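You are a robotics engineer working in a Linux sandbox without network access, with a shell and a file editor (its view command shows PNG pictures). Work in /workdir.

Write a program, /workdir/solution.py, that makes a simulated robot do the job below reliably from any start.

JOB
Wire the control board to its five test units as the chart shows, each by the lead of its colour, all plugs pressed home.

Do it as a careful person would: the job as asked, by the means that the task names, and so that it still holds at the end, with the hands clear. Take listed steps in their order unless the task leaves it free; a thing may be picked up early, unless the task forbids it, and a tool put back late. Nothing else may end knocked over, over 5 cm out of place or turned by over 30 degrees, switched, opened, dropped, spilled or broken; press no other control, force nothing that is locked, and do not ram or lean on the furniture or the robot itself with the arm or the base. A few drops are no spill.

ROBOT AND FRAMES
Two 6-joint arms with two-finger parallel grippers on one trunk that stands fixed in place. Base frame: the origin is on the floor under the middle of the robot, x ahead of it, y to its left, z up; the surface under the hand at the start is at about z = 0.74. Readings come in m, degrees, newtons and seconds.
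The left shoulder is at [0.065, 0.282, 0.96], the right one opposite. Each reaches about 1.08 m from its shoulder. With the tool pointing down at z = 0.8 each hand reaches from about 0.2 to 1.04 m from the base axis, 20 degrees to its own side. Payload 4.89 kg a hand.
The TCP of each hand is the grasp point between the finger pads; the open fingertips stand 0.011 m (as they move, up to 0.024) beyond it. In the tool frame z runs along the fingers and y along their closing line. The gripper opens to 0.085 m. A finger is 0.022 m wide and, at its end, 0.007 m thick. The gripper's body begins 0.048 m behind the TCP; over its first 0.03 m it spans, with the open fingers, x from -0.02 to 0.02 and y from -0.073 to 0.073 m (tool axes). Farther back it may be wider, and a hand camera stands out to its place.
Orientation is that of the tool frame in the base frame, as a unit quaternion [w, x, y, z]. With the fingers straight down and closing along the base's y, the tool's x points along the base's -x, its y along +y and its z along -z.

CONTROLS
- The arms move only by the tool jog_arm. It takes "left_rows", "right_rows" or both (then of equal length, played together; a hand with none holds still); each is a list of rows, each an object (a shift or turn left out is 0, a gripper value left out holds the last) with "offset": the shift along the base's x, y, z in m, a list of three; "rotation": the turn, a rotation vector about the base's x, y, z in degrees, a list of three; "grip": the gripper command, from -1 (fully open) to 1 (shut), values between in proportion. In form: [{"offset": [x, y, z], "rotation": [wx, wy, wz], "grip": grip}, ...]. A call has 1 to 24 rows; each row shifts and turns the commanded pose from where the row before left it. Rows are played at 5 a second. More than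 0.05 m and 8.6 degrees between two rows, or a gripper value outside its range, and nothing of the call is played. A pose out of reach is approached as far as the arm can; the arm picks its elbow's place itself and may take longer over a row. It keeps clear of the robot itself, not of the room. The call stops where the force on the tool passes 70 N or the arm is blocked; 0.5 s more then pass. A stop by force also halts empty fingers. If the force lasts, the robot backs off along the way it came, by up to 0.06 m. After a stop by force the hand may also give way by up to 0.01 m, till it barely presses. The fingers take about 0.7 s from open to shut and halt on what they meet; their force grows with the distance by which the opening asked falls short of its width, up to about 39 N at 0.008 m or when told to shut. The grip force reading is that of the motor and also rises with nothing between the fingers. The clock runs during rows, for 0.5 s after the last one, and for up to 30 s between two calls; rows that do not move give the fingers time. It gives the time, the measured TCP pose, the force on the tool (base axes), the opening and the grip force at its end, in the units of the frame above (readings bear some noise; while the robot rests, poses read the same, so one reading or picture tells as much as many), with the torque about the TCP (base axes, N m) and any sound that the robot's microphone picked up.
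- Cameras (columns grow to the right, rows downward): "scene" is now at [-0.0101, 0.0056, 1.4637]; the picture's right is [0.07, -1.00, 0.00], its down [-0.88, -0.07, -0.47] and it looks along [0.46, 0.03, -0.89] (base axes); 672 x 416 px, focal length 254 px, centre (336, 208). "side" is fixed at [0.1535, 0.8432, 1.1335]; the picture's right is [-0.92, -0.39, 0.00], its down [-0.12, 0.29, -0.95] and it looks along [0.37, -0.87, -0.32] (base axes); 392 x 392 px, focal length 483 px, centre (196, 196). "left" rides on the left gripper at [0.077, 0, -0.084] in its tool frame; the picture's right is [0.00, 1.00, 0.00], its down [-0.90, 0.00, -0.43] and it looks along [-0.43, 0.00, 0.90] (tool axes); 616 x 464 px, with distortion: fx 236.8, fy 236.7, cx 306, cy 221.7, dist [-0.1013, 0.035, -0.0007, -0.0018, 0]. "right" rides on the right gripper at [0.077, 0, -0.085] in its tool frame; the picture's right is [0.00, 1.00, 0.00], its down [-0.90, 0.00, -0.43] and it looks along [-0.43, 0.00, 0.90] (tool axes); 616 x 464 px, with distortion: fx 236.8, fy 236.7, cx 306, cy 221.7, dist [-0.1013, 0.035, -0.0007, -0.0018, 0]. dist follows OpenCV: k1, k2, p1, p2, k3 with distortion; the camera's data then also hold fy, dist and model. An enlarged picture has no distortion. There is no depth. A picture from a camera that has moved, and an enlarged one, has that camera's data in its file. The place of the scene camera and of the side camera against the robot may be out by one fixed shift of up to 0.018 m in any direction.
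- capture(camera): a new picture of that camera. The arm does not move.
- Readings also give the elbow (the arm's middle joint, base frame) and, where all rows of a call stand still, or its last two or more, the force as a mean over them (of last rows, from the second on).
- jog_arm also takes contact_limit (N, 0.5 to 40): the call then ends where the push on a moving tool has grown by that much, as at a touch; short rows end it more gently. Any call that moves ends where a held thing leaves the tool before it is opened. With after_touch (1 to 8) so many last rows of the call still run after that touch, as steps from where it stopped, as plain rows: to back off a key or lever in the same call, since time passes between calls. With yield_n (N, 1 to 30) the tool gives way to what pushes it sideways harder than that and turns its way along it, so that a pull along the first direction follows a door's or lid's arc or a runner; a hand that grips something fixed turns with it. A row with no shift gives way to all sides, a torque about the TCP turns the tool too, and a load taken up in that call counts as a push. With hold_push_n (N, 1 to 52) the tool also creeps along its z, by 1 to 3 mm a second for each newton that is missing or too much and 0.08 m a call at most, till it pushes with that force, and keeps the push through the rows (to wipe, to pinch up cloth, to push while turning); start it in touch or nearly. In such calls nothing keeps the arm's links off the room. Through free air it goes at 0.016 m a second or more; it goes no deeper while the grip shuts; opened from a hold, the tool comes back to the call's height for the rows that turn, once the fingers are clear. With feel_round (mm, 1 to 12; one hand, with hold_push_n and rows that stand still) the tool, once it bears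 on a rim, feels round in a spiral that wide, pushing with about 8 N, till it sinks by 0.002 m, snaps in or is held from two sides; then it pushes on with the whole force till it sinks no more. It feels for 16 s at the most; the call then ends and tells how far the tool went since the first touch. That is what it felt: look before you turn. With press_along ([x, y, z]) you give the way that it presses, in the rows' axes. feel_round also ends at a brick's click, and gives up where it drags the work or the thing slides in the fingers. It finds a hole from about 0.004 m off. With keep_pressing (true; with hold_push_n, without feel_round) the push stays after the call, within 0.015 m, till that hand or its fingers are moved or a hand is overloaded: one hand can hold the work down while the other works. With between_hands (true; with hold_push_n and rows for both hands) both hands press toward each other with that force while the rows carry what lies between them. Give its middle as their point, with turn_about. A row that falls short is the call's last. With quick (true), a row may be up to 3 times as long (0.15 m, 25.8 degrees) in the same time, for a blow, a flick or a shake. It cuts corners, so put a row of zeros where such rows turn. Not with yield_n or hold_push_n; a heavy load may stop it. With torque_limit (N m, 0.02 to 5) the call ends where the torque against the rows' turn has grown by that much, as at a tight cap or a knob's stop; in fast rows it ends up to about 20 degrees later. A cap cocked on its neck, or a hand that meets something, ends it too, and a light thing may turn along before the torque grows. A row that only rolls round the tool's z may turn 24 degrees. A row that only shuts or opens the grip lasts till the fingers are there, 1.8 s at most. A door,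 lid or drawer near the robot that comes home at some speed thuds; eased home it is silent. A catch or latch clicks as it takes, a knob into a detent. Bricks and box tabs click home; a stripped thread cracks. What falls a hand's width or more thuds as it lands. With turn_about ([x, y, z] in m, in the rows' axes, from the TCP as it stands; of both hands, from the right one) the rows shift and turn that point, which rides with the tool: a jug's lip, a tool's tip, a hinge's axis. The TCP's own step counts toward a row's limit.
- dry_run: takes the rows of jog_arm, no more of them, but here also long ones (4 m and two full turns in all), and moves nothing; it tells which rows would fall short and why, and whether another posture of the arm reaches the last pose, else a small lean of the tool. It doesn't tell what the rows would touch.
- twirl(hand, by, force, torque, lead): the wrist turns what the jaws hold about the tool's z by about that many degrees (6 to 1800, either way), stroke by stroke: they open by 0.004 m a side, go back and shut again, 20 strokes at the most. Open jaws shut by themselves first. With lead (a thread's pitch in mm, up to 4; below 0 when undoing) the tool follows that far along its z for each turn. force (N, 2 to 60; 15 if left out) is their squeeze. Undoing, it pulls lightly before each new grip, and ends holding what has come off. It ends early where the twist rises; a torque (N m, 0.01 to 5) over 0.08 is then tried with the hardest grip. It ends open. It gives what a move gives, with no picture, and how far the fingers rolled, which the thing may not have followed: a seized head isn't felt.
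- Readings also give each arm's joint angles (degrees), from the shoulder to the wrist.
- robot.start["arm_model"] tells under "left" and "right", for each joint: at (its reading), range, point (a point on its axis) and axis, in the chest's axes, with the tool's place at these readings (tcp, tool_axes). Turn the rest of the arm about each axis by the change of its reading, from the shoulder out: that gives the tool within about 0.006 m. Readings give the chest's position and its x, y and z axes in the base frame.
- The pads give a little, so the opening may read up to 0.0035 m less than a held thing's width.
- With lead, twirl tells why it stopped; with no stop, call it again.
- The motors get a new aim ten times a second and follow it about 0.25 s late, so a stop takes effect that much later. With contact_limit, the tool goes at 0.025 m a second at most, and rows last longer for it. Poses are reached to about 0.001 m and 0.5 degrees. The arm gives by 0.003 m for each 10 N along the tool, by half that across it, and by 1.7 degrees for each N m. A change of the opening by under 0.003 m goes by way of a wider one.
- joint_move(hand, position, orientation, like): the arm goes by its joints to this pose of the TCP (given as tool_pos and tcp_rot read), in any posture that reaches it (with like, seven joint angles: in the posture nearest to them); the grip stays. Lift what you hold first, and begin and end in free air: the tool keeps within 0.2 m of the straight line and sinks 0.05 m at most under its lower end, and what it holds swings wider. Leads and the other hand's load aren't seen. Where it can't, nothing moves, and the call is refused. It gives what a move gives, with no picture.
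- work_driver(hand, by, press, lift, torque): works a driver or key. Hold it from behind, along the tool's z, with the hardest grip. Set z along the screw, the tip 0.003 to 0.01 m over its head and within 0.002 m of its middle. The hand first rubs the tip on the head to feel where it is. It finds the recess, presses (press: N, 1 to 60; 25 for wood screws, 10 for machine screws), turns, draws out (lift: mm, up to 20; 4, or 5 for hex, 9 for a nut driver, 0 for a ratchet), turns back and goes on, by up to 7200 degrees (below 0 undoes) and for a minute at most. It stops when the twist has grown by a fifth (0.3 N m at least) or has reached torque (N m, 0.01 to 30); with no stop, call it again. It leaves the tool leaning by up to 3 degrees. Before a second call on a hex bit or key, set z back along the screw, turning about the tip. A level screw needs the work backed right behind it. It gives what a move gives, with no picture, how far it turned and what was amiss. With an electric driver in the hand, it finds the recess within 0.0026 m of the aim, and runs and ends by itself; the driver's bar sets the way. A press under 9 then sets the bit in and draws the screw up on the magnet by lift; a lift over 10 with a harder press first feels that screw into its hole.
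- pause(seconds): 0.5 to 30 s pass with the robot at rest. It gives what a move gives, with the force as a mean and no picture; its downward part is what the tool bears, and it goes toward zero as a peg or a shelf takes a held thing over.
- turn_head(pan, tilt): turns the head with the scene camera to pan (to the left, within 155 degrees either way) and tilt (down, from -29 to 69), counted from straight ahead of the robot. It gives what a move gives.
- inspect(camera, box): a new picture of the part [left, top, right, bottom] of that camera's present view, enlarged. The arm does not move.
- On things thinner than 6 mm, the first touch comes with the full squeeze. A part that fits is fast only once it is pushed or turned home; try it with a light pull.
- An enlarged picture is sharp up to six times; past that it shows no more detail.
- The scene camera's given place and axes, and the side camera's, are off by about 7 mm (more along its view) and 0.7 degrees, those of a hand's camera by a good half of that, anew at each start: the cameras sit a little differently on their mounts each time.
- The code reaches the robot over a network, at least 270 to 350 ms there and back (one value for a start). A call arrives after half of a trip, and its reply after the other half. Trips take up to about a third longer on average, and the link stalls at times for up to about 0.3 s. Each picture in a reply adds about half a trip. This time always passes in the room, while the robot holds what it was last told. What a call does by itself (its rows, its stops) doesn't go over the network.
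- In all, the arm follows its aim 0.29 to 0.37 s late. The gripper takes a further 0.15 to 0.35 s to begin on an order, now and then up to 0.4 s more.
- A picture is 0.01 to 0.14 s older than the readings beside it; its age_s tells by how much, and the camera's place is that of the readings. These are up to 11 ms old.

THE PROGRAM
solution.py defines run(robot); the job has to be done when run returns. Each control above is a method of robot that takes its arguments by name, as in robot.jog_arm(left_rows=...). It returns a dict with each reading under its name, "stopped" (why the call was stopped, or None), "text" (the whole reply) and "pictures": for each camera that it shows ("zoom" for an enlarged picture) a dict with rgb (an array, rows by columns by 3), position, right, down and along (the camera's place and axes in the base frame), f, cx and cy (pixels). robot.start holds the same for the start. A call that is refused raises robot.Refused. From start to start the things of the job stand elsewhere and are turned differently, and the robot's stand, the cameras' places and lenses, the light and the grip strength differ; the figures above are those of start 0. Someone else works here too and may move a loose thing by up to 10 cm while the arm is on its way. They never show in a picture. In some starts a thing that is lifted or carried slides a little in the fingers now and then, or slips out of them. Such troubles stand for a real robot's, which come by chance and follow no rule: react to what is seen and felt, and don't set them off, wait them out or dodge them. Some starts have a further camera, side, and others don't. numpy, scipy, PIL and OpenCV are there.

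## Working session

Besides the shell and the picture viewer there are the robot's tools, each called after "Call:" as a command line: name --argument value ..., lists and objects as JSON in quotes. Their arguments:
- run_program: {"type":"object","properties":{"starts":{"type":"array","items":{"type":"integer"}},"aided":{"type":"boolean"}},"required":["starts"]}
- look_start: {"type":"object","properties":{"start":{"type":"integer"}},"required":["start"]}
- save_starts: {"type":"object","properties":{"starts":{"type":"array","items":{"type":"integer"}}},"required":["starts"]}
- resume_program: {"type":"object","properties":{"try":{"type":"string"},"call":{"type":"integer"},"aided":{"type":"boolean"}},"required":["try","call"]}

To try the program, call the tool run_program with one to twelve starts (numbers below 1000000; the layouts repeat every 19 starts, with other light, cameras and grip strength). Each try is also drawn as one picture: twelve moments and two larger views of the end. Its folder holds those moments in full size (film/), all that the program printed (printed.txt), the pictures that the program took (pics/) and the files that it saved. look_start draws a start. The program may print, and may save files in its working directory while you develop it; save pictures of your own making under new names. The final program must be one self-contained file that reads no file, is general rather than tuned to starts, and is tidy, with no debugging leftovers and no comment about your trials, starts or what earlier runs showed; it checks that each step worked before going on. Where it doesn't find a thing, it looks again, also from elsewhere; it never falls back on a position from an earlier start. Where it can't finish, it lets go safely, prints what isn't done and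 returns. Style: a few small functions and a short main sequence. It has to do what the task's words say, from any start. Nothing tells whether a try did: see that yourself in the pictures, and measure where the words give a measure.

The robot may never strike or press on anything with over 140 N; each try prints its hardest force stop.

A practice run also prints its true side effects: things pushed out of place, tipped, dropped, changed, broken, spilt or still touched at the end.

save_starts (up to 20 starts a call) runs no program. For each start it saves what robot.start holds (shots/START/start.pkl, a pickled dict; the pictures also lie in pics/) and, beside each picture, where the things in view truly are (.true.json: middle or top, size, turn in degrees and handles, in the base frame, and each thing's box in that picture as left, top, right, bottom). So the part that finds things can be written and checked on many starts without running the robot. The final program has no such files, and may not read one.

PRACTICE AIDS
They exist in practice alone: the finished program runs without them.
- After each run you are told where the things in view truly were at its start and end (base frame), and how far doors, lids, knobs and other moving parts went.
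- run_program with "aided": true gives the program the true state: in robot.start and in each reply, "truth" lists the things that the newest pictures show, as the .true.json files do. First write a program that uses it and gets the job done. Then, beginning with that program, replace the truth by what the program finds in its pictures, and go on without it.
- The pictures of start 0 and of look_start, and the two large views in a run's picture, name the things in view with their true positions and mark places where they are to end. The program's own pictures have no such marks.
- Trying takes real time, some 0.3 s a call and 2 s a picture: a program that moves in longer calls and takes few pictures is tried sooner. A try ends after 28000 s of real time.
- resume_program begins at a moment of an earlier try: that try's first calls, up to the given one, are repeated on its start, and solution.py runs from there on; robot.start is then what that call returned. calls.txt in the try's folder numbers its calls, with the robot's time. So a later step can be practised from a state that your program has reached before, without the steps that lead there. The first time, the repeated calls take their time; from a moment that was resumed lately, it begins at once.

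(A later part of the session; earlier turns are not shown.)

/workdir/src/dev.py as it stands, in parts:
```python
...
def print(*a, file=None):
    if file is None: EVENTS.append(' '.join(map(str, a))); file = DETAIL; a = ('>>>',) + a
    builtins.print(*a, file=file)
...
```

Call:
run_program --starts '[0,1,2,3,4,5,6,7,15,16,17,18]' --aided true

```text
start 0: the program ran to its end; ended at 1087 s after 545 calls; force stops 0; side effects: none; picture: runs/019_start0/film.png
truly, at the start (base frame, m): brown lead middle [0.309, -0.127, 0.743]; brown plug middle [0.328, -0.02, 0.746], turned -23.0 degrees; brown plug middle [0.372, -0.039, 0.746], turned -23.0 degrees; red lead middle [0.236, -0.12, 0.744]; red plug middle [0.211, -0.014, 0.746], turned 1.0 degrees; red plug middle [0.259, -0.013, 0.747], turned 0.0 degrees; yellow lead middle [0.297, 0.247, 0.743]; yellow plug middle [0.335, 0.322, 0.746], turned -7.0 degrees; yellow plug middle [0.383, 0.316, 0.746], turned -8.0 degrees; white lead middle [0.317, 0.134, 0.743]; white plug middle [0.318, 0.244, 0.746], turned -16.0 degrees; white plug middle [0.364, 0.231, 0.746], turned -16.0 degrees; blue lead middle [0.254, -0.037, 0.743]; blue plug middle [0.229, 0.069, 0.746], turned 0.0 degrees; blue plug middle [0.277, 0.069, 0.746], turned 0.0 degrees; wiring chart middle [0.68, -0.045, 0.873], turned -95.0 degrees
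truly, at the end (base frame, m): brown lead middle [0.504, 0.128, 0.843]; brown plug middle [0.45, 0.085, 0.789], turned 90.0 degrees; brown plug middle [0.449, 0.172, 0.789], turned -90.0 degrees; red lead middle [0.443, 0.115, 0.796]; red plug middle [0.45, 0.249, 0.788], turned 91.0 degrees; red plug middle [0.451, 0.02, 0.789], turned 90.0 degrees; yellow lead middle [0.458, -0.034, 0.823]; yellow plug middle [0.45, 0.052, 0.788], turned 91.0 degrees; yellow plug middle [0.45, -0.12, 0.788], turned 90.0 degrees; white lead middle [0.447, -0.105, 0.797]; white plug middle [0.451, -0.045, 0.788], turned 90.0 degrees; white plug middle [0.45, -0.18, 0.788], turned -90.0 degrees; blue lead middle [0.437, -0.124, 0.818]; blue plug middle [0.45, -0.24, 0.788], turned -90.0 degrees; blue plug middle [0.45, -0.012, 0.788], turned 89.0 degrees
t=1087.0 calls=545 wall=1638 white: plug cannot be seated as it is held; yellow: plug cannot be seated as it is held; pull ('blue', 'unit') the hand did not get through; pull ('white', 'unit') the hand did not get through; yellow: seated plug is out of reach; All five leads are plugged in.

start 1: the program ran to its end; ended at 1293 s after 623 calls; force stops 0; side effects: none; picture: runs/019_start1/film.png
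truly, at the start (base frame, m): brown lead middle [0.331, -0.167, 0.743]; brown plug middle [0.316, -0.059, 0.747], turned -5.0 degrees; brown plug middle [0.364, -0.063, 0.746], turned -5.0 degrees; red lead middle [0.262, -0.297, 0.743]; red plug middle [0.242, -0.19, 0.746], turned -2.0 degrees; red plug middle [0.29, -0.192, 0.746], turned -2.0 degrees; yellow lead middle [0.343, 0.221, 0.743]; yellow plug middle [0.294, 0.318, 0.746], turned 14.0 degrees; yellow plug middle [0.341, 0.329, 0.746], turned 14.0 degrees; white lead middle [0.351, 0.065, 0.743]; white plug middle [0.316, 0.167, 0.746], turned 6.0 degrees; white plug middle [0.364, 0.172, 0.746], turned 6.0 degrees; blue lead middle [0.3, -0.039, 0.743]; blue plug middle [0.23, 0.044, 0.746], turned 27.0 degrees; blue plug middle [0.273, 0.066, 0.746], turned 27.0 degrees; wiring chart middle [0.723, -0.03, 0.873], turned -80.0 degrees
truly, at the end (base frame, m): brown lead middle [0.467, 0.137, 0.82]; brown plug middle [0.449, 0.085, 0.789], turned 90.0 degrees; brown plug middle [0.45, 0.17, 0.788], turned -90.0 degrees; red lead middle [0.472, 0.118, 0.814]; red plug middle [0.45, 0.25, 0.788], turned -90.0 degrees; red plug middle [0.45, 0.021, 0.788], turned 89.0 degrees; yellow lead middle [0.448, -0.04, 0.88]; yellow plug middle [0.45, 0.052, 0.788], turned 89.0 degrees; yellow plug middle [0.45, -0.12, 0.79], turned -90.0 degrees; white lead middle [0.47, -0.089, 0.811]; white plug middle [0.452, -0.044, 0.79], turned 90.0 degrees; white plug middle [0.45, -0.18, 0.788], turned -90.0 degrees; blue lead middle [0.463, -0.117, 0.83]; blue plug middle [0.45, -0.239, 0.788], turned -89.0 degrees; blue plug middle [0.45, -0.012, 0.788], turned 90.0 degrees
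t=1292.5 calls=623 wall=1879 red: plug cannot be seated as it is held; white: plug cannot be seated as it is held; All five leads are plugged in.

start 2: the program ran to its end; ended at 1854 s after 901 calls; force stops 0; side effects: none; picture: runs/019_start2/film.png
truly, at the start (base frame, m): brown lead middle [0.38, -0.091, 0.743]; brown plug middle [0.329, 0.003, 0.746], turned 19.0 degrees; brown plug middle [0.374, 0.019, 0.746], turned 19.0 degrees; red lead middle [0.286, -0.166, 0.743]; red plug middle [0.24, -0.067, 0.746], turned 12.0 degrees; red plug middle [0.287, -0.057, 0.746], turned 12.0 degrees; yellow lead middle [0.374, 0.276, 0.743]; yellow plug middle [0.366, 0.384, 0.746], turned -9.0 degrees; yellow plug middle [0.414, 0.377, 0.746], turned -9.0 degrees; white lead middle [0.366, 0.116, 0.743]; white plug middle [0.325, 0.206, 0.746], turned 26.0 degrees; white plug middle [0.368, 0.228, 0.746], turned 26.0 degrees; blue lead middle [0.223, 0.024, 0.743]; blue plug middle [0.243, 0.13, 0.746], turned -24.0 degrees; blue plug middle [0.287, 0.111, 0.746], turned -24.0 degrees; wiring chart middle [0.711, -0.004, 0.873], turned -98.0 degrees
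truly, at the end (base frame, m): brown lead middle [0.502, 0.172, 0.867]; brown plug middle [0.45, 0.134, 0.788], turned 90.0 degrees; brown plug middle [0.45, 0.22, 0.788], turned 90.0 degrees; red lead middle [0.453, 0.187, 0.863]; red plug middle [0.45, 0.3, 0.788], turned 90.0 degrees; red plug middle [0.45, 0.072, 0.79], turned 90.0 degrees; yellow lead middle [0.41, -0.002, 0.796]; yellow plug middle [0.468, 0.002, 0.783], turned -96.0 degrees; yellow plug middle [0.451, -0.068, 0.791], turned -90.0 degrees; white lead middle [0.46, -0.084, 0.817]; white plug middle [0.45, 0.006, 0.788], turned 89.0 degrees; white plug middle [0.45, -0.13, 0.788], turned -90.0 degrees; blue lead middle [0.464, -0.067, 0.81]; blue plug middle [0.45, -0.19, 0.788], turned -89.0 degrees; blue plug middle [0.45, 0.038, 0.788], turned 90.0 degrees; frame wheel middle [0.39, 0.48, 0.769], turned -90.0 degrees
t=1853.8 calls=901 wall=2845 white: plug cannot be seated as it is held; CAP 901 2845s

start 3: the program ran to its end; ended at 1777 s after 901 calls; force stops 0; side effects: wr white lead b is still touched; picture: runs/019_start3/film.png
truly, at the start (base frame, m): brown lead middle [0.373, -0.162, 0.743]; brown plug middle [0.375, -0.053, 0.746], turned -14.0 degrees; brown plug middle [0.422, -0.065, 0.746], turned -15.0 degrees; red lead middle [0.304, -0.255, 0.743]; red plug middle [0.286, -0.147, 0.746], turned -4.0 degrees; red plug middle [0.334, -0.15, 0.747], turned -4.0 degrees; yellow lead middle [0.279, 0.205, 0.743]; yellow plug middle [0.297, 0.312, 0.746], turned -22.0 degrees; yellow plug middle [0.341, 0.294, 0.746], turned -22.0 degrees; white lead middle [0.426, 0.163, 0.743]; white plug middle [0.385, 0.262, 0.746], turned 14.0 degrees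; white plug middle [0.432, 0.273, 0.746], turned 14.0 degrees; blue lead middle [0.32, -0.067, 0.743]; blue plug middle [0.296, 0.009, 0.746], turned 35.0 degrees; blue plug middle [0.335, 0.036, 0.746], turned 35.0 degrees; spares carton middle [0.405, -0.4, 0.75], turned -85.0 degrees
truly, at the end (base frame, m): brown lead middle [0.507, 0.17, 0.82]; brown plug middle [0.5, 0.084, 0.788], turned 90.0 degrees; brown plug middle [0.5, 0.17, 0.788], turned 91.0 degrees; red lead middle [0.495, 0.121, 0.804]; red plug middle [0.5, 0.25, 0.788], turned 90.0 degrees; red plug middle [0.5, 0.021, 0.788], turned 90.0 degrees; yellow lead middle [0.535, -0.034, 0.876]; yellow plug middle [0.5, -0.12, 0.788], turned 90.0 degrees; yellow plug middle [0.5, 0.052, 0.788], turned 90.0 degrees; white lead middle [0.466, -0.122, 0.793]; white plug middle [0.5, -0.044, 0.788], turned 90.0 degrees; white plug middle [0.328, -0.136, 0.747], turned -96.0 degrees; blue lead middle [0.501, -0.112, 0.82]; blue plug middle [0.5, -0.24, 0.788], turned -90.0 degrees; blue plug middle [0.5, -0.013, 0.788], turned 90.0 degrees; spares carton middle [0.405, -0.4, 0.75], turned -85.0 degrees
truly, parts that move: service kit box lid flap turns from 90 (shut) to 0 (open) degrees: 0 at the start, 0 to 0 on the way, 0 at the end
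t=1777.2 calls=901 wall=2813 brown: plug cannot be seated as it is held; brown: fingers missed the plug; white: plug cannot be seated as it is held; white lead: something is in the fingers' way; CAP 901 2813s

start 4: the program ran to its end; ended at 1122 s after 544 calls; force stops 1, the hardest at 108 N; side effects: none; picture: runs/019_start4/film.png
truly, at the start (base frame, m): brown lead middle [0.397, -0.177, 0.743]; brown plug middle [0.374, -0.071, 0.746], turned -1.0 degrees; brown plug middle [0.422, -0.072, 0.746], turned -1.0 degrees; red lead middle [0.361, -0.286, 0.743]; red plug middle [0.301, -0.196, 0.746], turned 21.0 degrees; red plug middle [0.345, -0.179, 0.747], turned 21.0 degrees; yellow lead middle [0.406, 0.169, 0.743]; yellow plug middle [0.332, 0.249, 0.746], turned 30.0 degrees; yellow plug middle [0.374, 0.273, 0.746], turned 30.0 degrees; white lead middle [0.335, 0.048, 0.743]; white plug middle [0.312, 0.154, 0.746], turned -1.0 degrees; white plug middle [0.36, 0.153, 0.746], turned -1.0 degrees; blue lead middle [0.322, -0.097, 0.743]; blue plug middle [0.295, -0.006, 0.746], turned 24.0 degrees; blue plug middle [0.339, 0.013, 0.747], turned 24.0 degrees; thumb bolt middle [0.525, 0.38, 0.763], turned -90.0 degrees
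truly, at the end (base frame, m): brown lead middle [0.529, 0.077, 0.888]; brown plug middle [0.5, 0.034, 0.788], turned 90.0 degrees; brown plug middle [0.5, 0.12, 0.79], turned 90.0 degrees; red lead middle [0.523, 0.065, 0.816]; red plug middle [0.5, 0.2, 0.789], turned -90.0 degrees; red plug middle [0.501, -0.03, 0.788], turned 90.0 degrees; yellow lead middle [0.513, -0.062, 0.824]; yellow plug middle [0.5, 0.003, 0.788], turned 90.0 degrees; yellow plug middle [0.5, -0.17, 0.788], turned -89.0 degrees; white lead middle [0.552, -0.171, 0.863]; white plug middle [0.5, -0.23, 0.788], turned 89.0 degrees; white plug middle [0.5, -0.094, 0.788], turned 90.0 degrees; blue lead middle [0.536, -0.183, 0.861]; blue plug middle [0.501, -0.29, 0.788], turned 92.0 degrees; blue plug middle [0.5, -0.063, 0.79], turned 91.0 degrees
truly, parts that move: service kit box lid flap turns from 90 (shut) to 0 (open) degrees: 0 at the start, 0 to 0 on the way, 0 at the end
t=1121.6 calls=544 wall=1645 white: plug is not square between the pads; All five leads are plugged in.

start 5: the program ran to its end; ended at 1496 s after 725 calls; force stops 0; side effects: none; picture: runs/019_start5/film.png
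truly, at the start (base frame, m): brown lead middle [0.371, -0.19, 0.743]; brown plug middle [0.336, -0.087, 0.746], turned 6.0 degrees; brown plug middle [0.383, -0.082, 0.746], turned 6.0 degrees; red lead middle [0.221, -0.266, 0.743]; red plug middle [0.217, -0.157, 0.747], turned -11.0 degrees; red plug middle [0.264, -0.166, 0.747], turned -11.0 degrees; yellow lead middle [0.29, 0.21, 0.743]; yellow plug middle [0.291, 0.318, 0.746], turned -13.0 degrees; yellow plug middle [0.337, 0.308, 0.746], turned -13.0 degrees; white lead middle [0.375, 0.064, 0.743]; white plug middle [0.331, 0.159, 0.746], turned 18.0 degrees; white plug middle [0.377, 0.174, 0.746], turned 18.0 degrees; blue lead middle [0.25, -0.096, 0.743]; blue plug middle [0.241, -0.002, 0.746], turned -26.0 degrees; blue plug middle [0.284, -0.023, 0.746], turned -26.0 degrees; thumb bolt middle [0.475, 0.43, 0.763], turned -90.0 degrees
truly, at the end (base frame, m): brown lead middle [0.507, 0.131, 0.846]; brown plug middle [0.45, 0.17, 0.788], turned 90.0 degrees; brown plug middle [0.45, 0.084, 0.788], turned 90.0 degrees; red lead middle [0.454, 0.111, 0.804]; red plug middle [0.45, 0.25, 0.788], turned 90.0 degrees; red plug middle [0.45, 0.021, 0.788], turned 89.0 degrees; yellow lead middle [0.462, -0.031, 0.812]; yellow plug middle [0.45, 0.052, 0.788], turned 90.0 degrees; yellow plug middle [0.45, -0.121, 0.79], turned -90.0 degrees; white lead middle [0.496, -0.119, 0.827]; white plug middle [0.45, -0.044, 0.789], turned 90.0 degrees; white plug middle [0.45, -0.18, 0.788], turned -90.0 degrees; blue lead middle [0.465, -0.12, 0.869]; blue plug middle [0.45, -0.239, 0.788], turned 91.0 degrees; blue plug middle [0.45, -0.013, 0.79], turned 89.0 degrees
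truly, parts that move: service kit box right lid wing turns from 90 (shut) to 0 (open) degrees: 0 at the start, 0 to 0 on the way, 0 at the end
t=1495.7 calls=725 wall=2434 brown: plug did not go in; white: fingers missed the plug; white: plug cannot be seated as it is held; All five leads are plugged in.

start 6: the program ran to its end; ended at 1837 s after 901 calls; force stops 0; side effects: none; picture: runs/019_start6/film.png
truly, at the start (base frame, m): brown lead middle [0.367, -0.144, 0.743]; brown plug middle [0.335, -0.04, 0.746], turned 5.0 degrees; brown plug middle [0.383, -0.037, 0.747], turned 5.0 degrees; red lead middle [0.265, -0.309, 0.743]; red plug middle [0.243, -0.202, 0.746], turned -2.0 degrees; red plug middle [0.291, -0.204, 0.746], turned -2.0 degrees; yellow lead middle [0.308, 0.218, 0.743]; yellow plug middle [0.277, 0.322, 0.746], turned 4.0 degrees; yellow plug middle [0.325, 0.325, 0.746], turned 4.0 degrees; white lead middle [0.366, 0.001, 0.743]; white plug middle [0.323, 0.1, 0.746], turned 11.0 degrees; white plug middle [0.37, 0.109, 0.746], turned 11.0 degrees; blue lead middle [0.237, -0.059, 0.743]; blue plug middle [0.208, 0.046, 0.746], turned 2.0 degrees; blue plug middle [0.256, 0.048, 0.746], turned 2.0 degrees; wiring chart middle [0.67, -0.013, 0.873], turned -82.0 degrees
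truly, at the end (base frame, m): brown lead middle [0.465, 0.132, 0.823]; brown plug middle [0.45, 0.084, 0.788], turned 89.0 degrees; brown plug middle [0.45, 0.17, 0.788], turned -90.0 degrees; red lead middle [0.469, 0.113, 0.811]; red plug middle [0.45, 0.25, 0.788], turned -90.0 degrees; red plug middle [0.45, 0.019, 0.789], turned 89.0 degrees; yellow lead middle [0.392, -0.014, 0.776]; yellow plug middle [0.45, 0.052, 0.788], turned 90.0 degrees; yellow plug middle [0.245, -0.037, 0.746], turned -57.0 degrees; white lead middle [0.448, -0.106, 0.794]; white plug middle [0.451, -0.044, 0.788], turned 90.0 degrees; white plug middle [0.45, -0.18, 0.788], turned -89.0 degrees; blue lead middle [0.494, -0.126, 0.85]; blue plug middle [0.45, -0.24, 0.788], turned 90.0 degrees; blue plug middle [0.45, -0.012, 0.788], turned 90.0 degrees; wiring chart middle [0.67, -0.013, 0.873], turned -82.0 degrees
t=1835.8 calls=901 wall=2792 brown: plug cannot be seated as it is held; white: plug cannot be seated as it is held; white: plug is not square between the pads; yellow: plug cannot be seated as it is held; blue: plug cannot be seated as it is held; CAP 901 2792s

start 7: the program ran to its end; ended at 1104 s after 579 calls; force stops 0; side effects: none; picture: runs/019_start7/film.png
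truly, at the start (base frame, m): brown lead middle [0.332, -0.148, 0.743]; brown plug middle [0.326, -0.04, 0.746], turned -10.0 degrees; brown plug middle [0.374, -0.048, 0.746], turned -10.0 degrees; red lead middle [0.232, -0.279, 0.743]; red plug middle [0.221, -0.171, 0.746], turned -7.0 degrees; red plug middle [0.269, -0.176, 0.746], turned -7.0 degrees; yellow lead middle [0.312, 0.193, 0.743]; yellow plug middle [0.297, 0.299, 0.746], turned -1.0 degrees; yellow plug middle [0.345, 0.298, 0.746], turned -1.0 degrees; white lead middle [0.353, 0.062, 0.743]; white plug middle [0.343, 0.17, 0.746], turned -8.0 degrees; white plug middle [0.391, 0.164, 0.746], turned -8.0 degrees; blue lead middle [0.224, -0.008, 0.743]; blue plug middle [0.248, 0.094, 0.746], turned -29.0 degrees; blue plug middle [0.292, 0.079, 0.746], turned -28.0 degrees; wiring chart middle [0.703, 0.035, 0.873], turned -93.0 degrees
truly, at the end (base frame, m): brown lead middle [0.455, 0.146, 0.817]; brown plug middle [0.45, 0.085, 0.794], turned 90.0 degrees; brown plug middle [0.45, 0.171, 0.789], turned -90.0 degrees; red lead middle [0.454, 0.111, 0.805]; red plug middle [0.45, 0.25, 0.788], turned 90.0 degrees; red plug middle [0.45, 0.021, 0.788], turned 89.0 degrees; yellow lead middle [0.457, -0.036, 0.835]; yellow plug middle [0.451, 0.052, 0.789], turned 90.0 degrees; yellow plug middle [0.45, -0.12, 0.788], turned -89.0 degrees; white lead middle [0.476, -0.119, 0.879]; white plug middle [0.451, -0.044, 0.788], turned 90.0 degrees; white plug middle [0.45, -0.18, 0.788], turned -89.0 degrees; blue lead middle [0.446, -0.122, 0.819]; blue plug middle [0.45, -0.24, 0.788], turned -90.0 degrees; blue plug middle [0.448, -0.012, 0.791], turned 90.0 degrees
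t=1103.5 calls=579 wall=1703 red: plug cannot be seated as it is held; brown: plug cannot be seated as it is held; white: plug cannot be seated as it is held; brown: seated plug is out of reach; All five leads are plugged in.

start 15: the program ran to its end; ended at 1079 s after 534 calls; force stops 0; side effects: none; picture: runs/019_start15/film.png
truly, at the start (base frame, m): brown lead middle [0.37, -0.161, 0.743]; brown plug middle [0.333, -0.059, 0.746], turned 7.0 degrees; brown plug middle [0.381, -0.053, 0.747], turned 6.0 degrees; red lead middle [0.23, -0.292, 0.743]; red plug middle [0.248, -0.184, 0.746], turned -22.0 degrees; red plug middle [0.292, -0.203, 0.746], turned -22.0 degrees; yellow lead middle [0.333, 0.175, 0.743]; yellow plug middle [0.338, 0.266, 0.746], turned 8.0 degrees; yellow plug middle [0.386, 0.273, 0.746], turned 8.0 degrees; white lead middle [0.365, 0.003, 0.743]; white plug middle [0.319, 0.101, 0.746], turned 12.0 degrees; white plug middle [0.366, 0.111, 0.746], turned 12.0 degrees; blue lead middle [0.279, -0.072, 0.743]; blue plug middle [0.233, 0.026, 0.746], turned 12.0 degrees; blue plug middle [0.28, 0.036, 0.746], turned 12.0 degrees; motor pad middle [0.55, 0.43, 0.749], turned -90.0 degrees
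truly, at the end (base frame, m): brown lead middle [0.467, 0.13, 0.824]; brown plug middle [0.45, 0.084, 0.788], turned 90.0 degrees; brown plug middle [0.45, 0.169, 0.789], turned -90.0 degrees; red lead middle [0.469, 0.114, 0.811]; red plug middle [0.45, 0.25, 0.788], turned -90.0 degrees; red plug middle [0.451, 0.019, 0.789], turned 90.0 degrees; yellow lead middle [0.483, -0.026, 0.854]; yellow plug middle [0.45, 0.052, 0.788], turned 90.0 degrees; yellow plug middle [0.45, -0.12, 0.789], turned 90.0 degrees; white lead middle [0.45, -0.103, 0.801]; white plug middle [0.45, -0.043, 0.789], turned 89.0 degrees; white plug middle [0.45, -0.18, 0.788], turned -90.0 degrees; blue lead middle [0.462, -0.116, 0.831]; blue plug middle [0.45, -0.24, 0.788], turned -89.0 degrees; blue plug middle [0.45, -0.011, 0.788], turned 89.0 degrees
t=1078.3 calls=534 wall=1544 white: plug cannot be seated as it is held; All five leads are plugged in.

start 16: the program ran to its end; ended at 1126 s after 553 calls; force stops 0; side effects: none; picture: runs/019_start16/film.png
truly, at the start (base frame, m): brown lead middle [0.413, -0.153, 0.743]; brown plug middle [0.373, -0.052, 0.746], turned 9.0 degrees; brown plug middle [0.42, -0.045, 0.746], turned 9.0 degrees; red lead middle [0.313, -0.288, 0.743]; red plug middle [0.298, -0.18, 0.746], turned -5.0 degrees; red plug middle [0.346, -0.184, 0.746], turned -5.0 degrees; yellow lead middle [0.396, 0.235, 0.743]; yellow plug middle [0.391, 0.343, 0.746], turned -10.0 degrees; yellow plug middle [0.439, 0.335, 0.746], turned -10.0 degrees; white lead middle [0.426, 0.083, 0.743]; white plug middle [0.395, 0.186, 0.746], turned 4.0 degrees; white plug middle [0.443, 0.19, 0.746], turned 4.0 degrees; blue lead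 middle [0.268, -0.074, 0.743]; blue plug middle [0.287, 0.033, 0.746], turned -23.0 degrees; blue plug middle [0.331, 0.015, 0.746], turned -23.0 degrees; wiring chart middle [0.747, 0.065, 0.873], turned -90.0 degrees
truly, at the end (base frame, m): brown lead middle [0.551, 0.113, 0.84]; brown plug middle [0.5, 0.084, 0.788], turned 90.0 degrees; brown plug middle [0.5, 0.17, 0.789], turned -90.0 degrees; red lead middle [0.52, 0.116, 0.807]; red plug middle [0.5, 0.25, 0.788], turned -90.0 degrees; red plug middle [0.501, 0.02, 0.788], turned 90.0 degrees; yellow lead middle [0.497, -0.041, 0.878]; yellow plug middle [0.5, 0.052, 0.788], turned 89.0 degrees; yellow plug middle [0.5, -0.12, 0.788], turned -90.0 degrees; white lead middle [0.5, -0.103, 0.801]; white plug middle [0.5, -0.044, 0.788], turned 90.0 degrees; white plug middle [0.5, -0.18, 0.788], turned -89.0 degrees; blue lead middle [0.511, -0.117, 0.827]; blue plug middle [0.5, -0.24, 0.788], turned -90.0 degrees; blue plug middle [0.5, -0.012, 0.788], turned 90.0 degrees
t=1125.9 calls=553 wall=1570 white: plug cannot be seated as it is held; yellow: plug cannot be seated as it is held; All five leads are plugged in.

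start 17: the program ran to its end; ended at 1535 s after 755 calls; force stops 0; side effects: none; picture: runs/019_start17/film.png
truly, at the start (base frame, m): brown lead middle [0.307, -0.161, 0.743]; brown plug middle [0.318, -0.05, 0.746], turned -27.0 degrees; brown plug middle [0.361, -0.072, 0.746], turned -27.0 degrees; red lead middle [0.245, -0.226, 0.743]; red plug middle [0.221, -0.12, 0.746], turned 0.0 degrees; red plug middle [0.269, -0.12, 0.746], turned 0.0 degrees; yellow lead middle [0.293, 0.205, 0.743]; yellow plug middle [0.318, 0.311, 0.746], turned -26.0 degrees; yellow plug middle [0.361, 0.29, 0.746], turned -26.0 degrees; white lead middle [0.372, 0.052, 0.743]; white plug middle [0.321, 0.144, 0.746], turned 24.0 degrees; white plug middle [0.365, 0.163, 0.746], turned 24.0 degrees; blue lead middle [0.241, -0.065, 0.743]; blue plug middle [0.227, -0.014, 0.746], turned -28.0 degrees; blue plug middle [0.27, -0.037, 0.746], turned -28.0 degrees; thumb bolt middle [0.475, 0.43, 0.763], turned -90.0 degrees
truly, at the end (base frame, m): brown lead middle [0.505, 0.125, 0.832]; brown plug middle [0.451, 0.084, 0.788], turned 89.0 degrees; brown plug middle [0.45, 0.17, 0.788], turned -90.0 degrees; red lead middle [0.464, 0.136, 0.852]; red plug middle [0.45, 0.25, 0.788], turned 90.0 degrees; red plug middle [0.45, 0.021, 0.788], turned 90.0 degrees; yellow lead middle [0.447, -0.004, 0.812]; yellow plug middle [0.45, 0.051, 0.788], turned 91.0 degrees; yellow plug middle [0.45, -0.12, 0.788], turned 90.0 degrees; white lead middle [0.477, -0.091, 0.803]; white plug middle [0.451, -0.043, 0.792], turned 90.0 degrees; white plug middle [0.45, -0.18, 0.788], turned -90.0 degrees; blue lead middle [0.451, -0.151, 0.845]; blue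 plug middle [0.45, -0.24, 0.788], turned 90.0 degrees; blue plug middle [0.45, -0.012, 0.788], turned 90.0 degrees
t=1534.5 calls=755 wall=2374 red: plug did not go in; white: plug cannot be seated as it is held; white: fingers missed the plug; yellow: plug cannot be seated as it is held; yellow: plug has moved; All five leads are plugged in.

start 18: the program ran to its end; ended at 1105 s after 542 calls; force stops 0; side effects: none; picture: runs/019_start18/film.png
truly, at the start (base frame, m): brown lead middle [0.417, -0.183, 0.743]; brown plug middle [0.372, -0.084, 0.746], turned 12.0 degrees; brown plug middle [0.419, -0.074, 0.746], turned 12.0 degrees; red lead middle [0.307, -0.261, 0.743]; red plug middle [0.291, -0.153, 0.746], turned -4.0 degrees; red plug middle [0.339, -0.157, 0.746], turned -4.0 degrees; yellow lead middle [0.275, 0.188, 0.743]; yellow plug middle [0.283, 0.296, 0.746], turned -17.0 degrees; yellow plug middle [0.329, 0.282, 0.746], turned -17.0 degrees; white lead middle [0.414, 0.136, 0.743]; white plug middle [0.391, 0.242, 0.746], turned -1.0 degrees; white plug middle [0.439, 0.242, 0.746], turned -1.0 degrees; blue lead middle [0.305, -0.024, 0.743]; blue plug middle [0.285, 0.082, 0.746], turned -2.0 degrees; blue plug middle [0.333, 0.081, 0.746], turned -2.0 degrees; wiring chart middle [0.751, 0.002, 0.873], turned -89.0 degrees
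truly, at the end (base frame, m): brown lead middle [0.516, 0.13, 0.823]; brown plug middle [0.5, 0.085, 0.788], turned 89.0 degrees; brown plug middle [0.5, 0.17, 0.788], turned -90.0 degrees; red lead middle [0.518, 0.114, 0.813]; red plug middle [0.5, 0.25, 0.788], turned -90.0 degrees; red plug middle [0.5, 0.019, 0.788], turned 90.0 degrees; yellow lead middle [0.496, -0.002, 0.807]; yellow plug middle [0.5, -0.119, 0.788], turned -90.0 degrees; yellow plug middle [0.5, 0.052, 0.788], turned 90.0 degrees; white lead middle [0.529, -0.119, 0.877]; white plug middle [0.5, -0.044, 0.788], turned 88.0 degrees; white plug middle [0.5, -0.18, 0.788], turned -89.0 degrees; blue lead middle [0.496, -0.127, 0.821]; blue plug middle [0.5, -0.24, 0.788], turned -90.0 degrees; blue plug middle [0.5, -0.012, 0.788], turned 89.0 degrees
t=1105.2 calls=542 wall=1630 brown: plug cannot be seated as it is held; white: plug cannot be seated as it is held; All five leads are plugged in.
```

```bash
cd /workdir && for s in 2 3 6; do echo "== $s"; python3 ev.py 019_start$s | cut -c1-420 | sed -E 's/ \| ag[0-9]+ q[-.0-9]+//; s/ alt[-.0-9]+//g' | awk '{print}' | head -34; done
```

```text
== 2

#48 | p23 red[.286 -.056 .746][103 -1 -1] q0.98 e1 s:0,0,37,.005 h25 q1.07[-.5 -.4 -.9]t-0 in:True 
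#82 | p29 red[.312 -.045 .749][-170 -2 -90] q0.92 e1 s:270,0,43,.005 h31 q1.04[0 -0 -1.2]t1 in:True 
#116 | p35 brown[.328 .003 .747][110 -1 -3] q1.01 e2 s:0,0,43,.005 h37 q1.23[-.5 -.4 -.8]t1 in:True 
#149 | p41 brown[.378 .037 .751][-109 19 3] q0.91 e1 s:0,8,43,.007 h43 q.93[-.4 -.1 -1.2]t2 in:True 
#179 | p47 white[.324 .206 .748][116 3 3] q0.87 e2 s:180,0,43,.004 h49 q.99[0 -.3 -.5]t1 in:True 
#213 | p53 white[.247 -.041 .748][179 -8 -89] q0.61 e0 s:None s:None m:270,-8,43,.003 R >>the plug cannot be seated as it is LAY_DOWN 
#235 | p58 white[.249 -.098 .748][-151 -8 -89] q0.79 e1 s:None s:None m:270,0,43,.005 R >>the plug cannot be seated as it is LAY_DOWN 
#259 | p63 white[.253 -.103 .748][-149 -11 -80] q0.82 e1 s:None s:None m:270,-8,43,-.001 R >>the plug cannot be seated as it is LAY_DOWN UNPLUG TAKE_SEATED <pop#285> h65 q.76[-.5 -0 -.7]t0 in:True 
#304 | p69 white[.249 -.090 .749][-160 -1 -85] q0.72 e2 s:None s:None m:270,0,43,.005 R >>the plug cannot be seated as it is LAY_DOWN 
#326 | p74 white[.262 -.094 .749][-149 -9 -89] q0.8 e1 s:None s:None m:270,0,43,.001 R >>the plug cannot be seated as it is LAY_DOWN 
#348 | p79 white[.255 -.103 .748][-149 -9 -89] q0.81 e1 s:None s:None m:270,8,43,.003 R >>the plug cannot be seated as it is LAY_DOWN UNPLUG TAKE_SEATED <pop#373> h81 q.77[-.8 .2 .4]t-0 in:True 
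#392 | p85 white[.371 .161 .749][116 3 84] q0.76 e3 s:None s:None m:270,-16,55,-.001 R >>the plug cannot be seated as it is LAY_DOWN 
#415 | p90 yellow[.366 .385 .747][82 -1 -7] q0.98 e1 s:0,-8,37,.002 h92 q.98[-.3 0 -1.6]t2 in:True 
#449 | p96 yellow[.338 .130 .749][134 4 -46] q0.94 e0 s:180,24,43,.002 R h98 q.96[-1.4 .8 1 ]t0 in:True 
#483 | p102 blue[.285 .110 .746][62 -1 -2] q1.19 e1 s:0,0,37,.005 h104 q1.00[-.1 -.4 -.8]t-0 in:True 
#519 | p108 blue[.295 .061 .745][144 -1 -88] q0.98 e1 s:270,-8,49,.002 R h110 q.97[.3 -.2 -1.4]t1 in:True CHECK_SEATED  {('white', 'port'): np.float64(nan)}  TAKE_SEATED 
#620 | p141 white[.255 -.095 .747][-122 1 -86] q0.78 e1 s:None s:None m:270,0,43,.005 R >>the plug cannot be seated as it is LAY_DOWN 
#643 | p146 white[.253 -.080 .746][-124 -0 -86] q0.88 e1 s:None s:None m:270,0,43,.005 R >>the plug cannot be seated as it is LAY_DOWN 
#665 | p151 white[.267 -.094 .747][-119 0 -86] q0.92 e1 s:None s:None m:270,0,43,.005 R >>the plug cannot be seated as it is LAY_DOWN UNPLUG TAKE_SEATED <pop#691> <pop#692> h153 q.75[-2.8 -.6 .5]t-13 in:True 
#710 | p157 white[.258 -.047 .747][-149 -1 -88] q0.75 e1 s:None s:None m:270,8,43,.001 R >>the plug cannot be seated as it is LAY_DOWN 
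#734 | p162 white[.261 -.087 .746][-129 -1 -85] q0.94 e0 s:None s:None m:270,0,43,.005 R >>the plug cannot be seated as it is LAY_DOWN 
#757 | p167 white[.244 -.091 .747][-135 1 -84] q0.9 e1 s:None s:None m:270,8,43,.001 R >>the plug cannot be seated as it is LAY_DOWN UNPLUG TAKE_SEATED <pop#783> h169 q.86[-.3 -.3 .3]t-1 in:True 
#802 | p173 white[.392 .019 .748][60 -2 -34] q0.72 e1 s:None s:None m:180,8,55,-.001 R h175 q.80[-1.3 .3 1.1]t4 in:False h176 q.52[-1.9 .9 5.5]t1 SWEEP_MOUTH in:True CHECK_SEATED TAKE_SEATED TAKE_SEATED TAKE_SEATED TAKE_SEATED
== 3

#48 | p23 red[.334 -.149 .746][86 -2 -4] q1.02 e1 s:0,0,37,.005 h25 q.98[-.9 .2 -1.6]t1 in:True 
#80 | p29 red[.341 -.107 .750][-167 1 -56] q0.82 e0 s:270,-24,43,.005 h31 q.94[-.1 .9 .3]t3 in:True 
#112 | p35 brown[.375 -.053 .746][79 -2 -5] q1.03 e1 s:180,0,37,.005 h37 q1.01[-.8 .2 -1.6]t4 in:False h38 q1.06[-1 .4 -2.1]t4 SWEEP_MOUTH in:True 
#154 | p42 brown[.446 .020 .748][-101 -2 -86] q0.85 e1 s:None s:None m:None m:None UNPLUG TAKE_SEATED <pop#164> h43 q1.04[-1.2 .1 -1.4]t1 in:True 
#181 | p47 brown[.424 .053 .746][-117 -0 -7] q1.06 e1 s:None s:None m:0,16,70,-.001 >>the plug cannot be seated as it is LAY_DOWN 
#202 | p52 brown[.316 -.010 .754][-128 -0 6] q1.08 e1 s:0,0,31,.007 >>the fingers missed the plug UNPLUG TAKE_SEATED <pop#222> h54 q.99[-1.1 .3 .1]t0 in:True 
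#239 | p58 brown[.342 .002 .749][-123 -0 50] q1.05 e1 s:0,-32,43,.003 <STOP#253 stopped in row 3 (left hand): the held thing left the tool; the commanded pose is now the > >>the fingers missed the plug 
#258 | p63 brown[.347 -.000 .748][-125 -2 36] q1.04 e1 s:0,-24,43,.003 h65 q1.07[-1.3 -.1 .8]t1 in:True 
#289 | p69 white[.385 .262 .746][104 -0 -18] q0.68 e1 s:0,8,37,.002 h71 q.82[-.7 .2 -2 ]t2 in:True 
#320 | p75 white[.354 .005 .745][137 -2 -89] q0.93 e0 s:None s:None m:270,0,55,.005 R >>the plug cannot be seated as it is LAY_DOWN 
#342 | p80 white[.294 -.146 .747][-150 0 -88] q0.83 e1 s:None s:None m:270,0,43,.005 R >>the plug cannot be seated as it is LAY_DOWN 
#362 | p85 white[.307 -.152 .748][-150 -1 -63] q0.78 e1 s:None s:None m:270,0,43,-.001 R >>something is in the fingers' way UNPLUG TAKE_SEATED <pop#379> h87 q.66[-.5 -.3 -.4]t0 in:True 
#396 | p91 white[.306 -.143 .747][-168 -0 -82] q0.7 e1 s:None s:None m:270,0,43,.005 R >>the plug cannot be seated as it is LAY_DOWN 
#416 | p96 white[.311 -.140 .747][-147 -1 -76] q0.87 e1 s:None s:None m:270,0,43,.005 R >>the plug cannot be seated as it is LAY_DOWN 
#437 | p101 white[.292 -.135 .752][-151 -4 -80] q0.87 e1 s:None s:None m:270,-8,43,.005 R >>the plug cannot be seated as it is LAY_DOWN UNPLUG TAKE_SEATED <pop#460> h103 q.69[-1.1 -.4 .3]t1 in:True 
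#478 | p107 white[.280 -.118 .750][-171 -4 -90] q0.69 e0 s:None s:None m:270,8,43,.005 R >>the plug cannot be seated as it is LAY_DOWN 
#498 | p112 yellow[.341 .294 .746][68 -0 -4] q1.09 e1 s:0,0,37,.005 h114 q.88[-.8 .3 -1.2]t-0 in:True 
#529 | p118 yellow[.394 -.010 .752][177 23 -23] q0.74 e0 s:0,8,37,.007 R h120 q.87[-1.4 -.3 .7]t0 in:True 
#558 | p124 blue[.310 .046 .747][131 1 3] q0.91 e1 s:0,0,37,.005 h126 q.89[-.7 .2 -1.7]t1 in:True 
#589 | p130 blue[.380 -.113 .758][-167 54 -87] q0.4 e0 x 
#600 
#603 
#606 UNPLUG TAKE_SEATED <pop#613> h139 q.91[-.7 .2 .3]t0 in:False h140 q.93[-.9 -.2 .1]t1 SWEEP_MOUTH in:True 
#639 | p144 blue[.375 -.069 .747][179 11 -0] q0.91 e1 s:0,0,43,.005 R h146 q1.16[.1 -.3 -1.4]t1 in:True CHECK_SEATED  {}  
#726 | p177 white[.324 -.178 .747][-143 0 -89] q0.84 e2 s:None s:None m:270,0,43,.003 R >>the plug cannot be seated as it is LAY_DOWN 
#746 | p182 white[.296 -.154 .747][-156 0 -86] q0.77 e1 s:None s:None m:270,0,43,.005 R >>the plug cannot be seated as it is LAY_DOWN 
#766 | p187 white[.299 -.142 .748][-157 -0 -85] q0.68 e2 s:None s:None m:270,8,43,.001 R >>the plug cannot be seated as it is LAY_DOWN UNPLUG TAKE_SEATED <pop#790> h189 q.67[-.2 .4 -.4]t2 in:True 
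#808 | p193 white[.321 -.155 .746][-145 0 -89] q0.84 e1 s:None s:None m:270,8,43,.001 R >>the plug cannot be seated as it is LAY_DOWN 
#828 | p198 white[.297 -.144 .748 ][-156 1 -86] q0.71 e2 s:None s:None m:270,0,43,.005 R >>the plug cannot be seated as it is LAY_DOWN 
#848 | p203 white[.292 -.135 .748][-159 5 -86] q0.68 e3 s:None s:None m:270,0,43,.005 R >>the plug cannot be seated as it is LAY_DOWN UNPLUG TAKE_SEATED <pop#871> h205 q.72[-1.1 .2 1.1]t-0 in:True 
#889 | p209 white[.327 -.136 .745][175 -2 3] q0.68 e1 s:0,0,49,.005 R
== 6

#48 | p23 red[.291 -.203 .746 ][89 -1 1] q1.04 e1 s:180,0,37,.005 h25 q1.00[-1.3 -.1 .1]t-0 in:True 
#82 | p29 red[.301 -.171 .746][-131 -1 -2] q1.28 e1 s:None s:0,0,43,.005 R h31 q1.17[-.6 .5 -1.2]t2 in:True 
#117 | p35 brown[.335 -.040 .747][96 -1 -2] q1.02 e2 s:0,0,43,.005 h37 q.83[0 -.1 -.9]t1 in:True 
#149 | p41 brown[.377 -.002 .750][-99 3 -89] q0.87 e1 s:None s:None m:270,8,55,-.001 >>the plug cannot be seated as it is LAY_DOWN 
#170 | p46 brown[.274 -.020 .747][-138 -1 90] q1.12 e2 s:270,0,37,.003 h48 q.64[.2 .3 -1.1]t-1 in:True 
#201 | p52 white[.323 .100 .749][104 5 -5] q0.76 e3 s:0,0,37,.007 h54 q.84[-1.6 -.2 1.5]t-2 in:True 
#233 | p58 white[.361 -.115 .747][-151 -1 -88] q0.67 e2 s:None s:None m:270,0,70,.005 R >>the plug cannot be seated as it is LAY_DOWN 
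#254 | p63 white[.254 -.132 .749][-150 -0 -43] q0.69 e1 s:180,32,43,.005 R >>the plug is not square between the LAY_DOWN 
#277 | p68 white[.242 -.146 .748][-139 0 8] q0.9 e1 s:0,0,37,.005 R h70 q.75[.3 -.6 -1.8]t2 in:True 
#310 | p74 yellow[.277 .321 .747][94 -1 -13] q0.87 e2 s:0,0,37,.005 h76 q.99[-.8 0 -.9]t0 in:True 
#344 | p80 yellow[.353 .061 .750][132 17 -84] q0.82 e2 s:None s:None m:270,-8,43,.003 R >>the plug cannot be seated as it is LAY_DOWN 
#365 | p85 yellow[.273 -.035 .749][-178 3 -61] q0.77 e1 s:None s:None m:270,-16,43,.003 R >>the plug cannot be seated as it is LAY_DOWN 
#386 | p90 yellow[.307 -.047 .748][176 0 -69] q0.83 e1 s:None s:None m:270,-24,55,.005 R >>the plug cannot be seated as it is LAY_DOWN UNPLUG TAKE_SEATED <pop#411> h92 q.90[-1 -.1 1.4]t1 in:True 
#429 | p96 yellow[.303 .013 .751][177 17 -86] q0.67 e2 s:None s:None m:270,-16,43,.005 R >>the plug cannot be seated as it is LAY_DOWN 
#450 | p101 yellow[.262 -.050 .753][-161 6 73] q0.8 e1 s:None s:None m:270,0,43,.005 R >>the plug cannot be seated as it is LAY_DOWN 
#472 | p106 yellow[.247 -.059 .748][-166 6 -89] q0.72 e1 s:None s:None m:270,0,43,.005 R >>the plug cannot be seated as it is LAY_DOWN UNPLUG TAKE_SEATED <pop#497> h108 q.94[-.8 .2 .9]t-0 in:True 
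#515 | p112 yellow[.358 .150 .748][118 2 -86] q0.86 e2 s:None s:None m:270,-8,55,.001 R >>the plug cannot be seated as it is LAY_DOWN 
#536 | p117 blue[.252 .048 .746][94 -1 -10] q0.96 e1 s:180,0,37,.005 h119 q1.00[-.9 .2 -1.3]t0 in:True 
#566 | p123 blue[.295 .021 .746][149 -1 -3] q0.97 e1 s:None s:180,-8,49,.002 h125 q.84[-0 .2 -2.3]t3 >>the plug cannot be seated as it is LAY_DOWN 
#596 | p129 blue[.271 -.101 .748][-179 9 -1] q0.79 e1 s:0,0,37,.007 R h131 q.88[-.1 -.4 -.5]t2 in:True CHECK_SEATED  {('white', 'unit'): np.float64(nan), ('white', 'port'): np.float64(nan)}  TAKE_SEATED TAKE_SEATED 
#704 | p162 yellow[.24 .014 .747][167 -2 -65] q0.79 e1 s:None s:None m:270,-16,43,.003 R >>the plug cannot be seated as it is LAY_DOWN 
#726 | p167 yellow[.248 -.040 .748 ][-148 -2 -88] q0.88 e2 s:None s:None m:270,0,43,.005 R >>the plug cannot be seated as it is LAY_DOWN 
#749 | p172 yellow[.251 -.055 .747][-146 -3 -87] q0.86 e2 s:None s:None m:270,0,43,.005 R >>the plug cannot be seated as it is LAY_DOWN UNPLUG TAKE_SEATED <pop#773> h174 q.91[-.8 .4 -1.3]t-0 in:True 
#791 | p178 yellow[.246 -.04 .746][-161 -2 -87] q0.67 e1 s:None s:None m:270,0,43,.005 R >>the plug cannot be seated as it is LAY_DOWN 
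#812 | p183 yellow[.257 -.060 .747][-148 -3 -87] q0.85 e1 s:None s:None m:270,0,43,.005 R >>the plug cannot be seated as it is LAY_DOWN 
#834 | p188 yellow[.245 -.035 .747][-155 -1 -87] q0.84 e2 s:None s:None m:270,0,43,.005 R >>the plug cannot be seated as it is LAY_DOWN UNPLUG TAKE_SEATED <pop#859> h190 q.93[-1 -.2 -.3]t-1 in:True 
#878 | p194 yellow[.286 .059 .747][154 0 -85] q0.9 e2 s:None s:None m:270,-8,43,.001 R >>the plug cannot be seated as it is LAY_DOWN CHECK_SEATED
```

```bash
cd /workdir && grep -m1 -B9 "stops so far" runs/019_start4/detail.txt | cut -c1-330; python3 - <<'E'
import re,glob
for f in sorted(glob.glob('runs/019_*/detail.txt')):
    t=open(f).read(); i=t.find('\ncheck_seated'); n=re.findall(r'#(\d+) ',t[:i])[-1] if i>0 else None
    print(f[9:-11],'first check at',n,'| lay',t[:i].count('\nlay_down'),'unplug',t[:i].count('\nunplug'),'ins',t[:i].count('= press_home True'),t[:i].count('= press_home False'))
E
```

```text
= let_go None  cpu 0.0
check_seated (left, right)  
take_seated left  (red, port) 
  #423 t=845.2 L 2  [0.4502, 0.3307, 1.3818] [-0. -0.  0.] F [0.4, -0.3, 0.2] gap 0.0249 
  #424 t=846.4 R 14  [0.442, -0.2896, 0.8432] [-0. 41. -0.] F [-0.2, -0.4, -0.1] gap 0.0222  right hand out of reach, approached as far as the arm can: row 1 (row 1: the arm would meet the robot's body; short by 0.038 m and 0.0 degrees)
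  #425 t=851.4 L 20  [0.436, -0.0287, 0.8244] [ 0. 35. -0.] F [0.2, 0.4, 0.5] gap 0.0249 
  #426 t=854.7 L 3 {'contact_limit': 7} [0.4841, -0.0296, 0.8086] [ 0. 35.  0.] F [-5.3, 0.7, 1.6] gap 0.0249 
  #427 t=856.1 L 2 {'contact_limit': 7} [0.4851, -0.0297, 0.8071] [-0. 35. -0.] F [-7.2, 1.2, 6.3] gap 0.0257 
  #428 t=858.1 L 2 {'contact_limit': 7} [0.4856, -0.03, 0.8059] [ 0. 35. -0.] F [-7.4, 1.0, 7.2] gap 0.0251 
  #429 t=860.5 L 2  [0.4824, -0.0288, 0.8188] [ 1. 36. -0.] F [-5.6, -1.1, 10.6] gap 0.0069 stopped in row 2 (left hand): the force on the tool passed its limit at 108 N (the readings are from after the stop); the commanded pose is now the measured one heard: pop stops so far: 1, the hardest at 108 N stopped in row 2 (left hand)
start0 first check at 445 | lay 3 unplug 0 ins 10 1
start1 first check at 508 | lay 5 unplug 1 ins 11 0
start15 first check at 414 | lay 1 unplug 0 ins 10 0
start16 first check at 417 | lay 2 unplug 0 ins 10 0
start17 first check at 599 | lay 4 unplug 2 ins 12 3
start18 first check at 414 | lay 2 unplug 0 ins 10 0
start2 first check at 548 | lay 7 unplug 2 ins 11 0
start3 first check at 664 | lay 7 unplug 5 ins 14 2
start4 first check at 422 | lay 1 unplug 1 ins 11 1
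start5 first check at 599 | lay 2 unplug 1 ins 11 8
start6 first check at 623 | lay 11 unplug 2 ins 11 0
start7 first check at 448 | lay 3 unplug 0 ins 10 1
```

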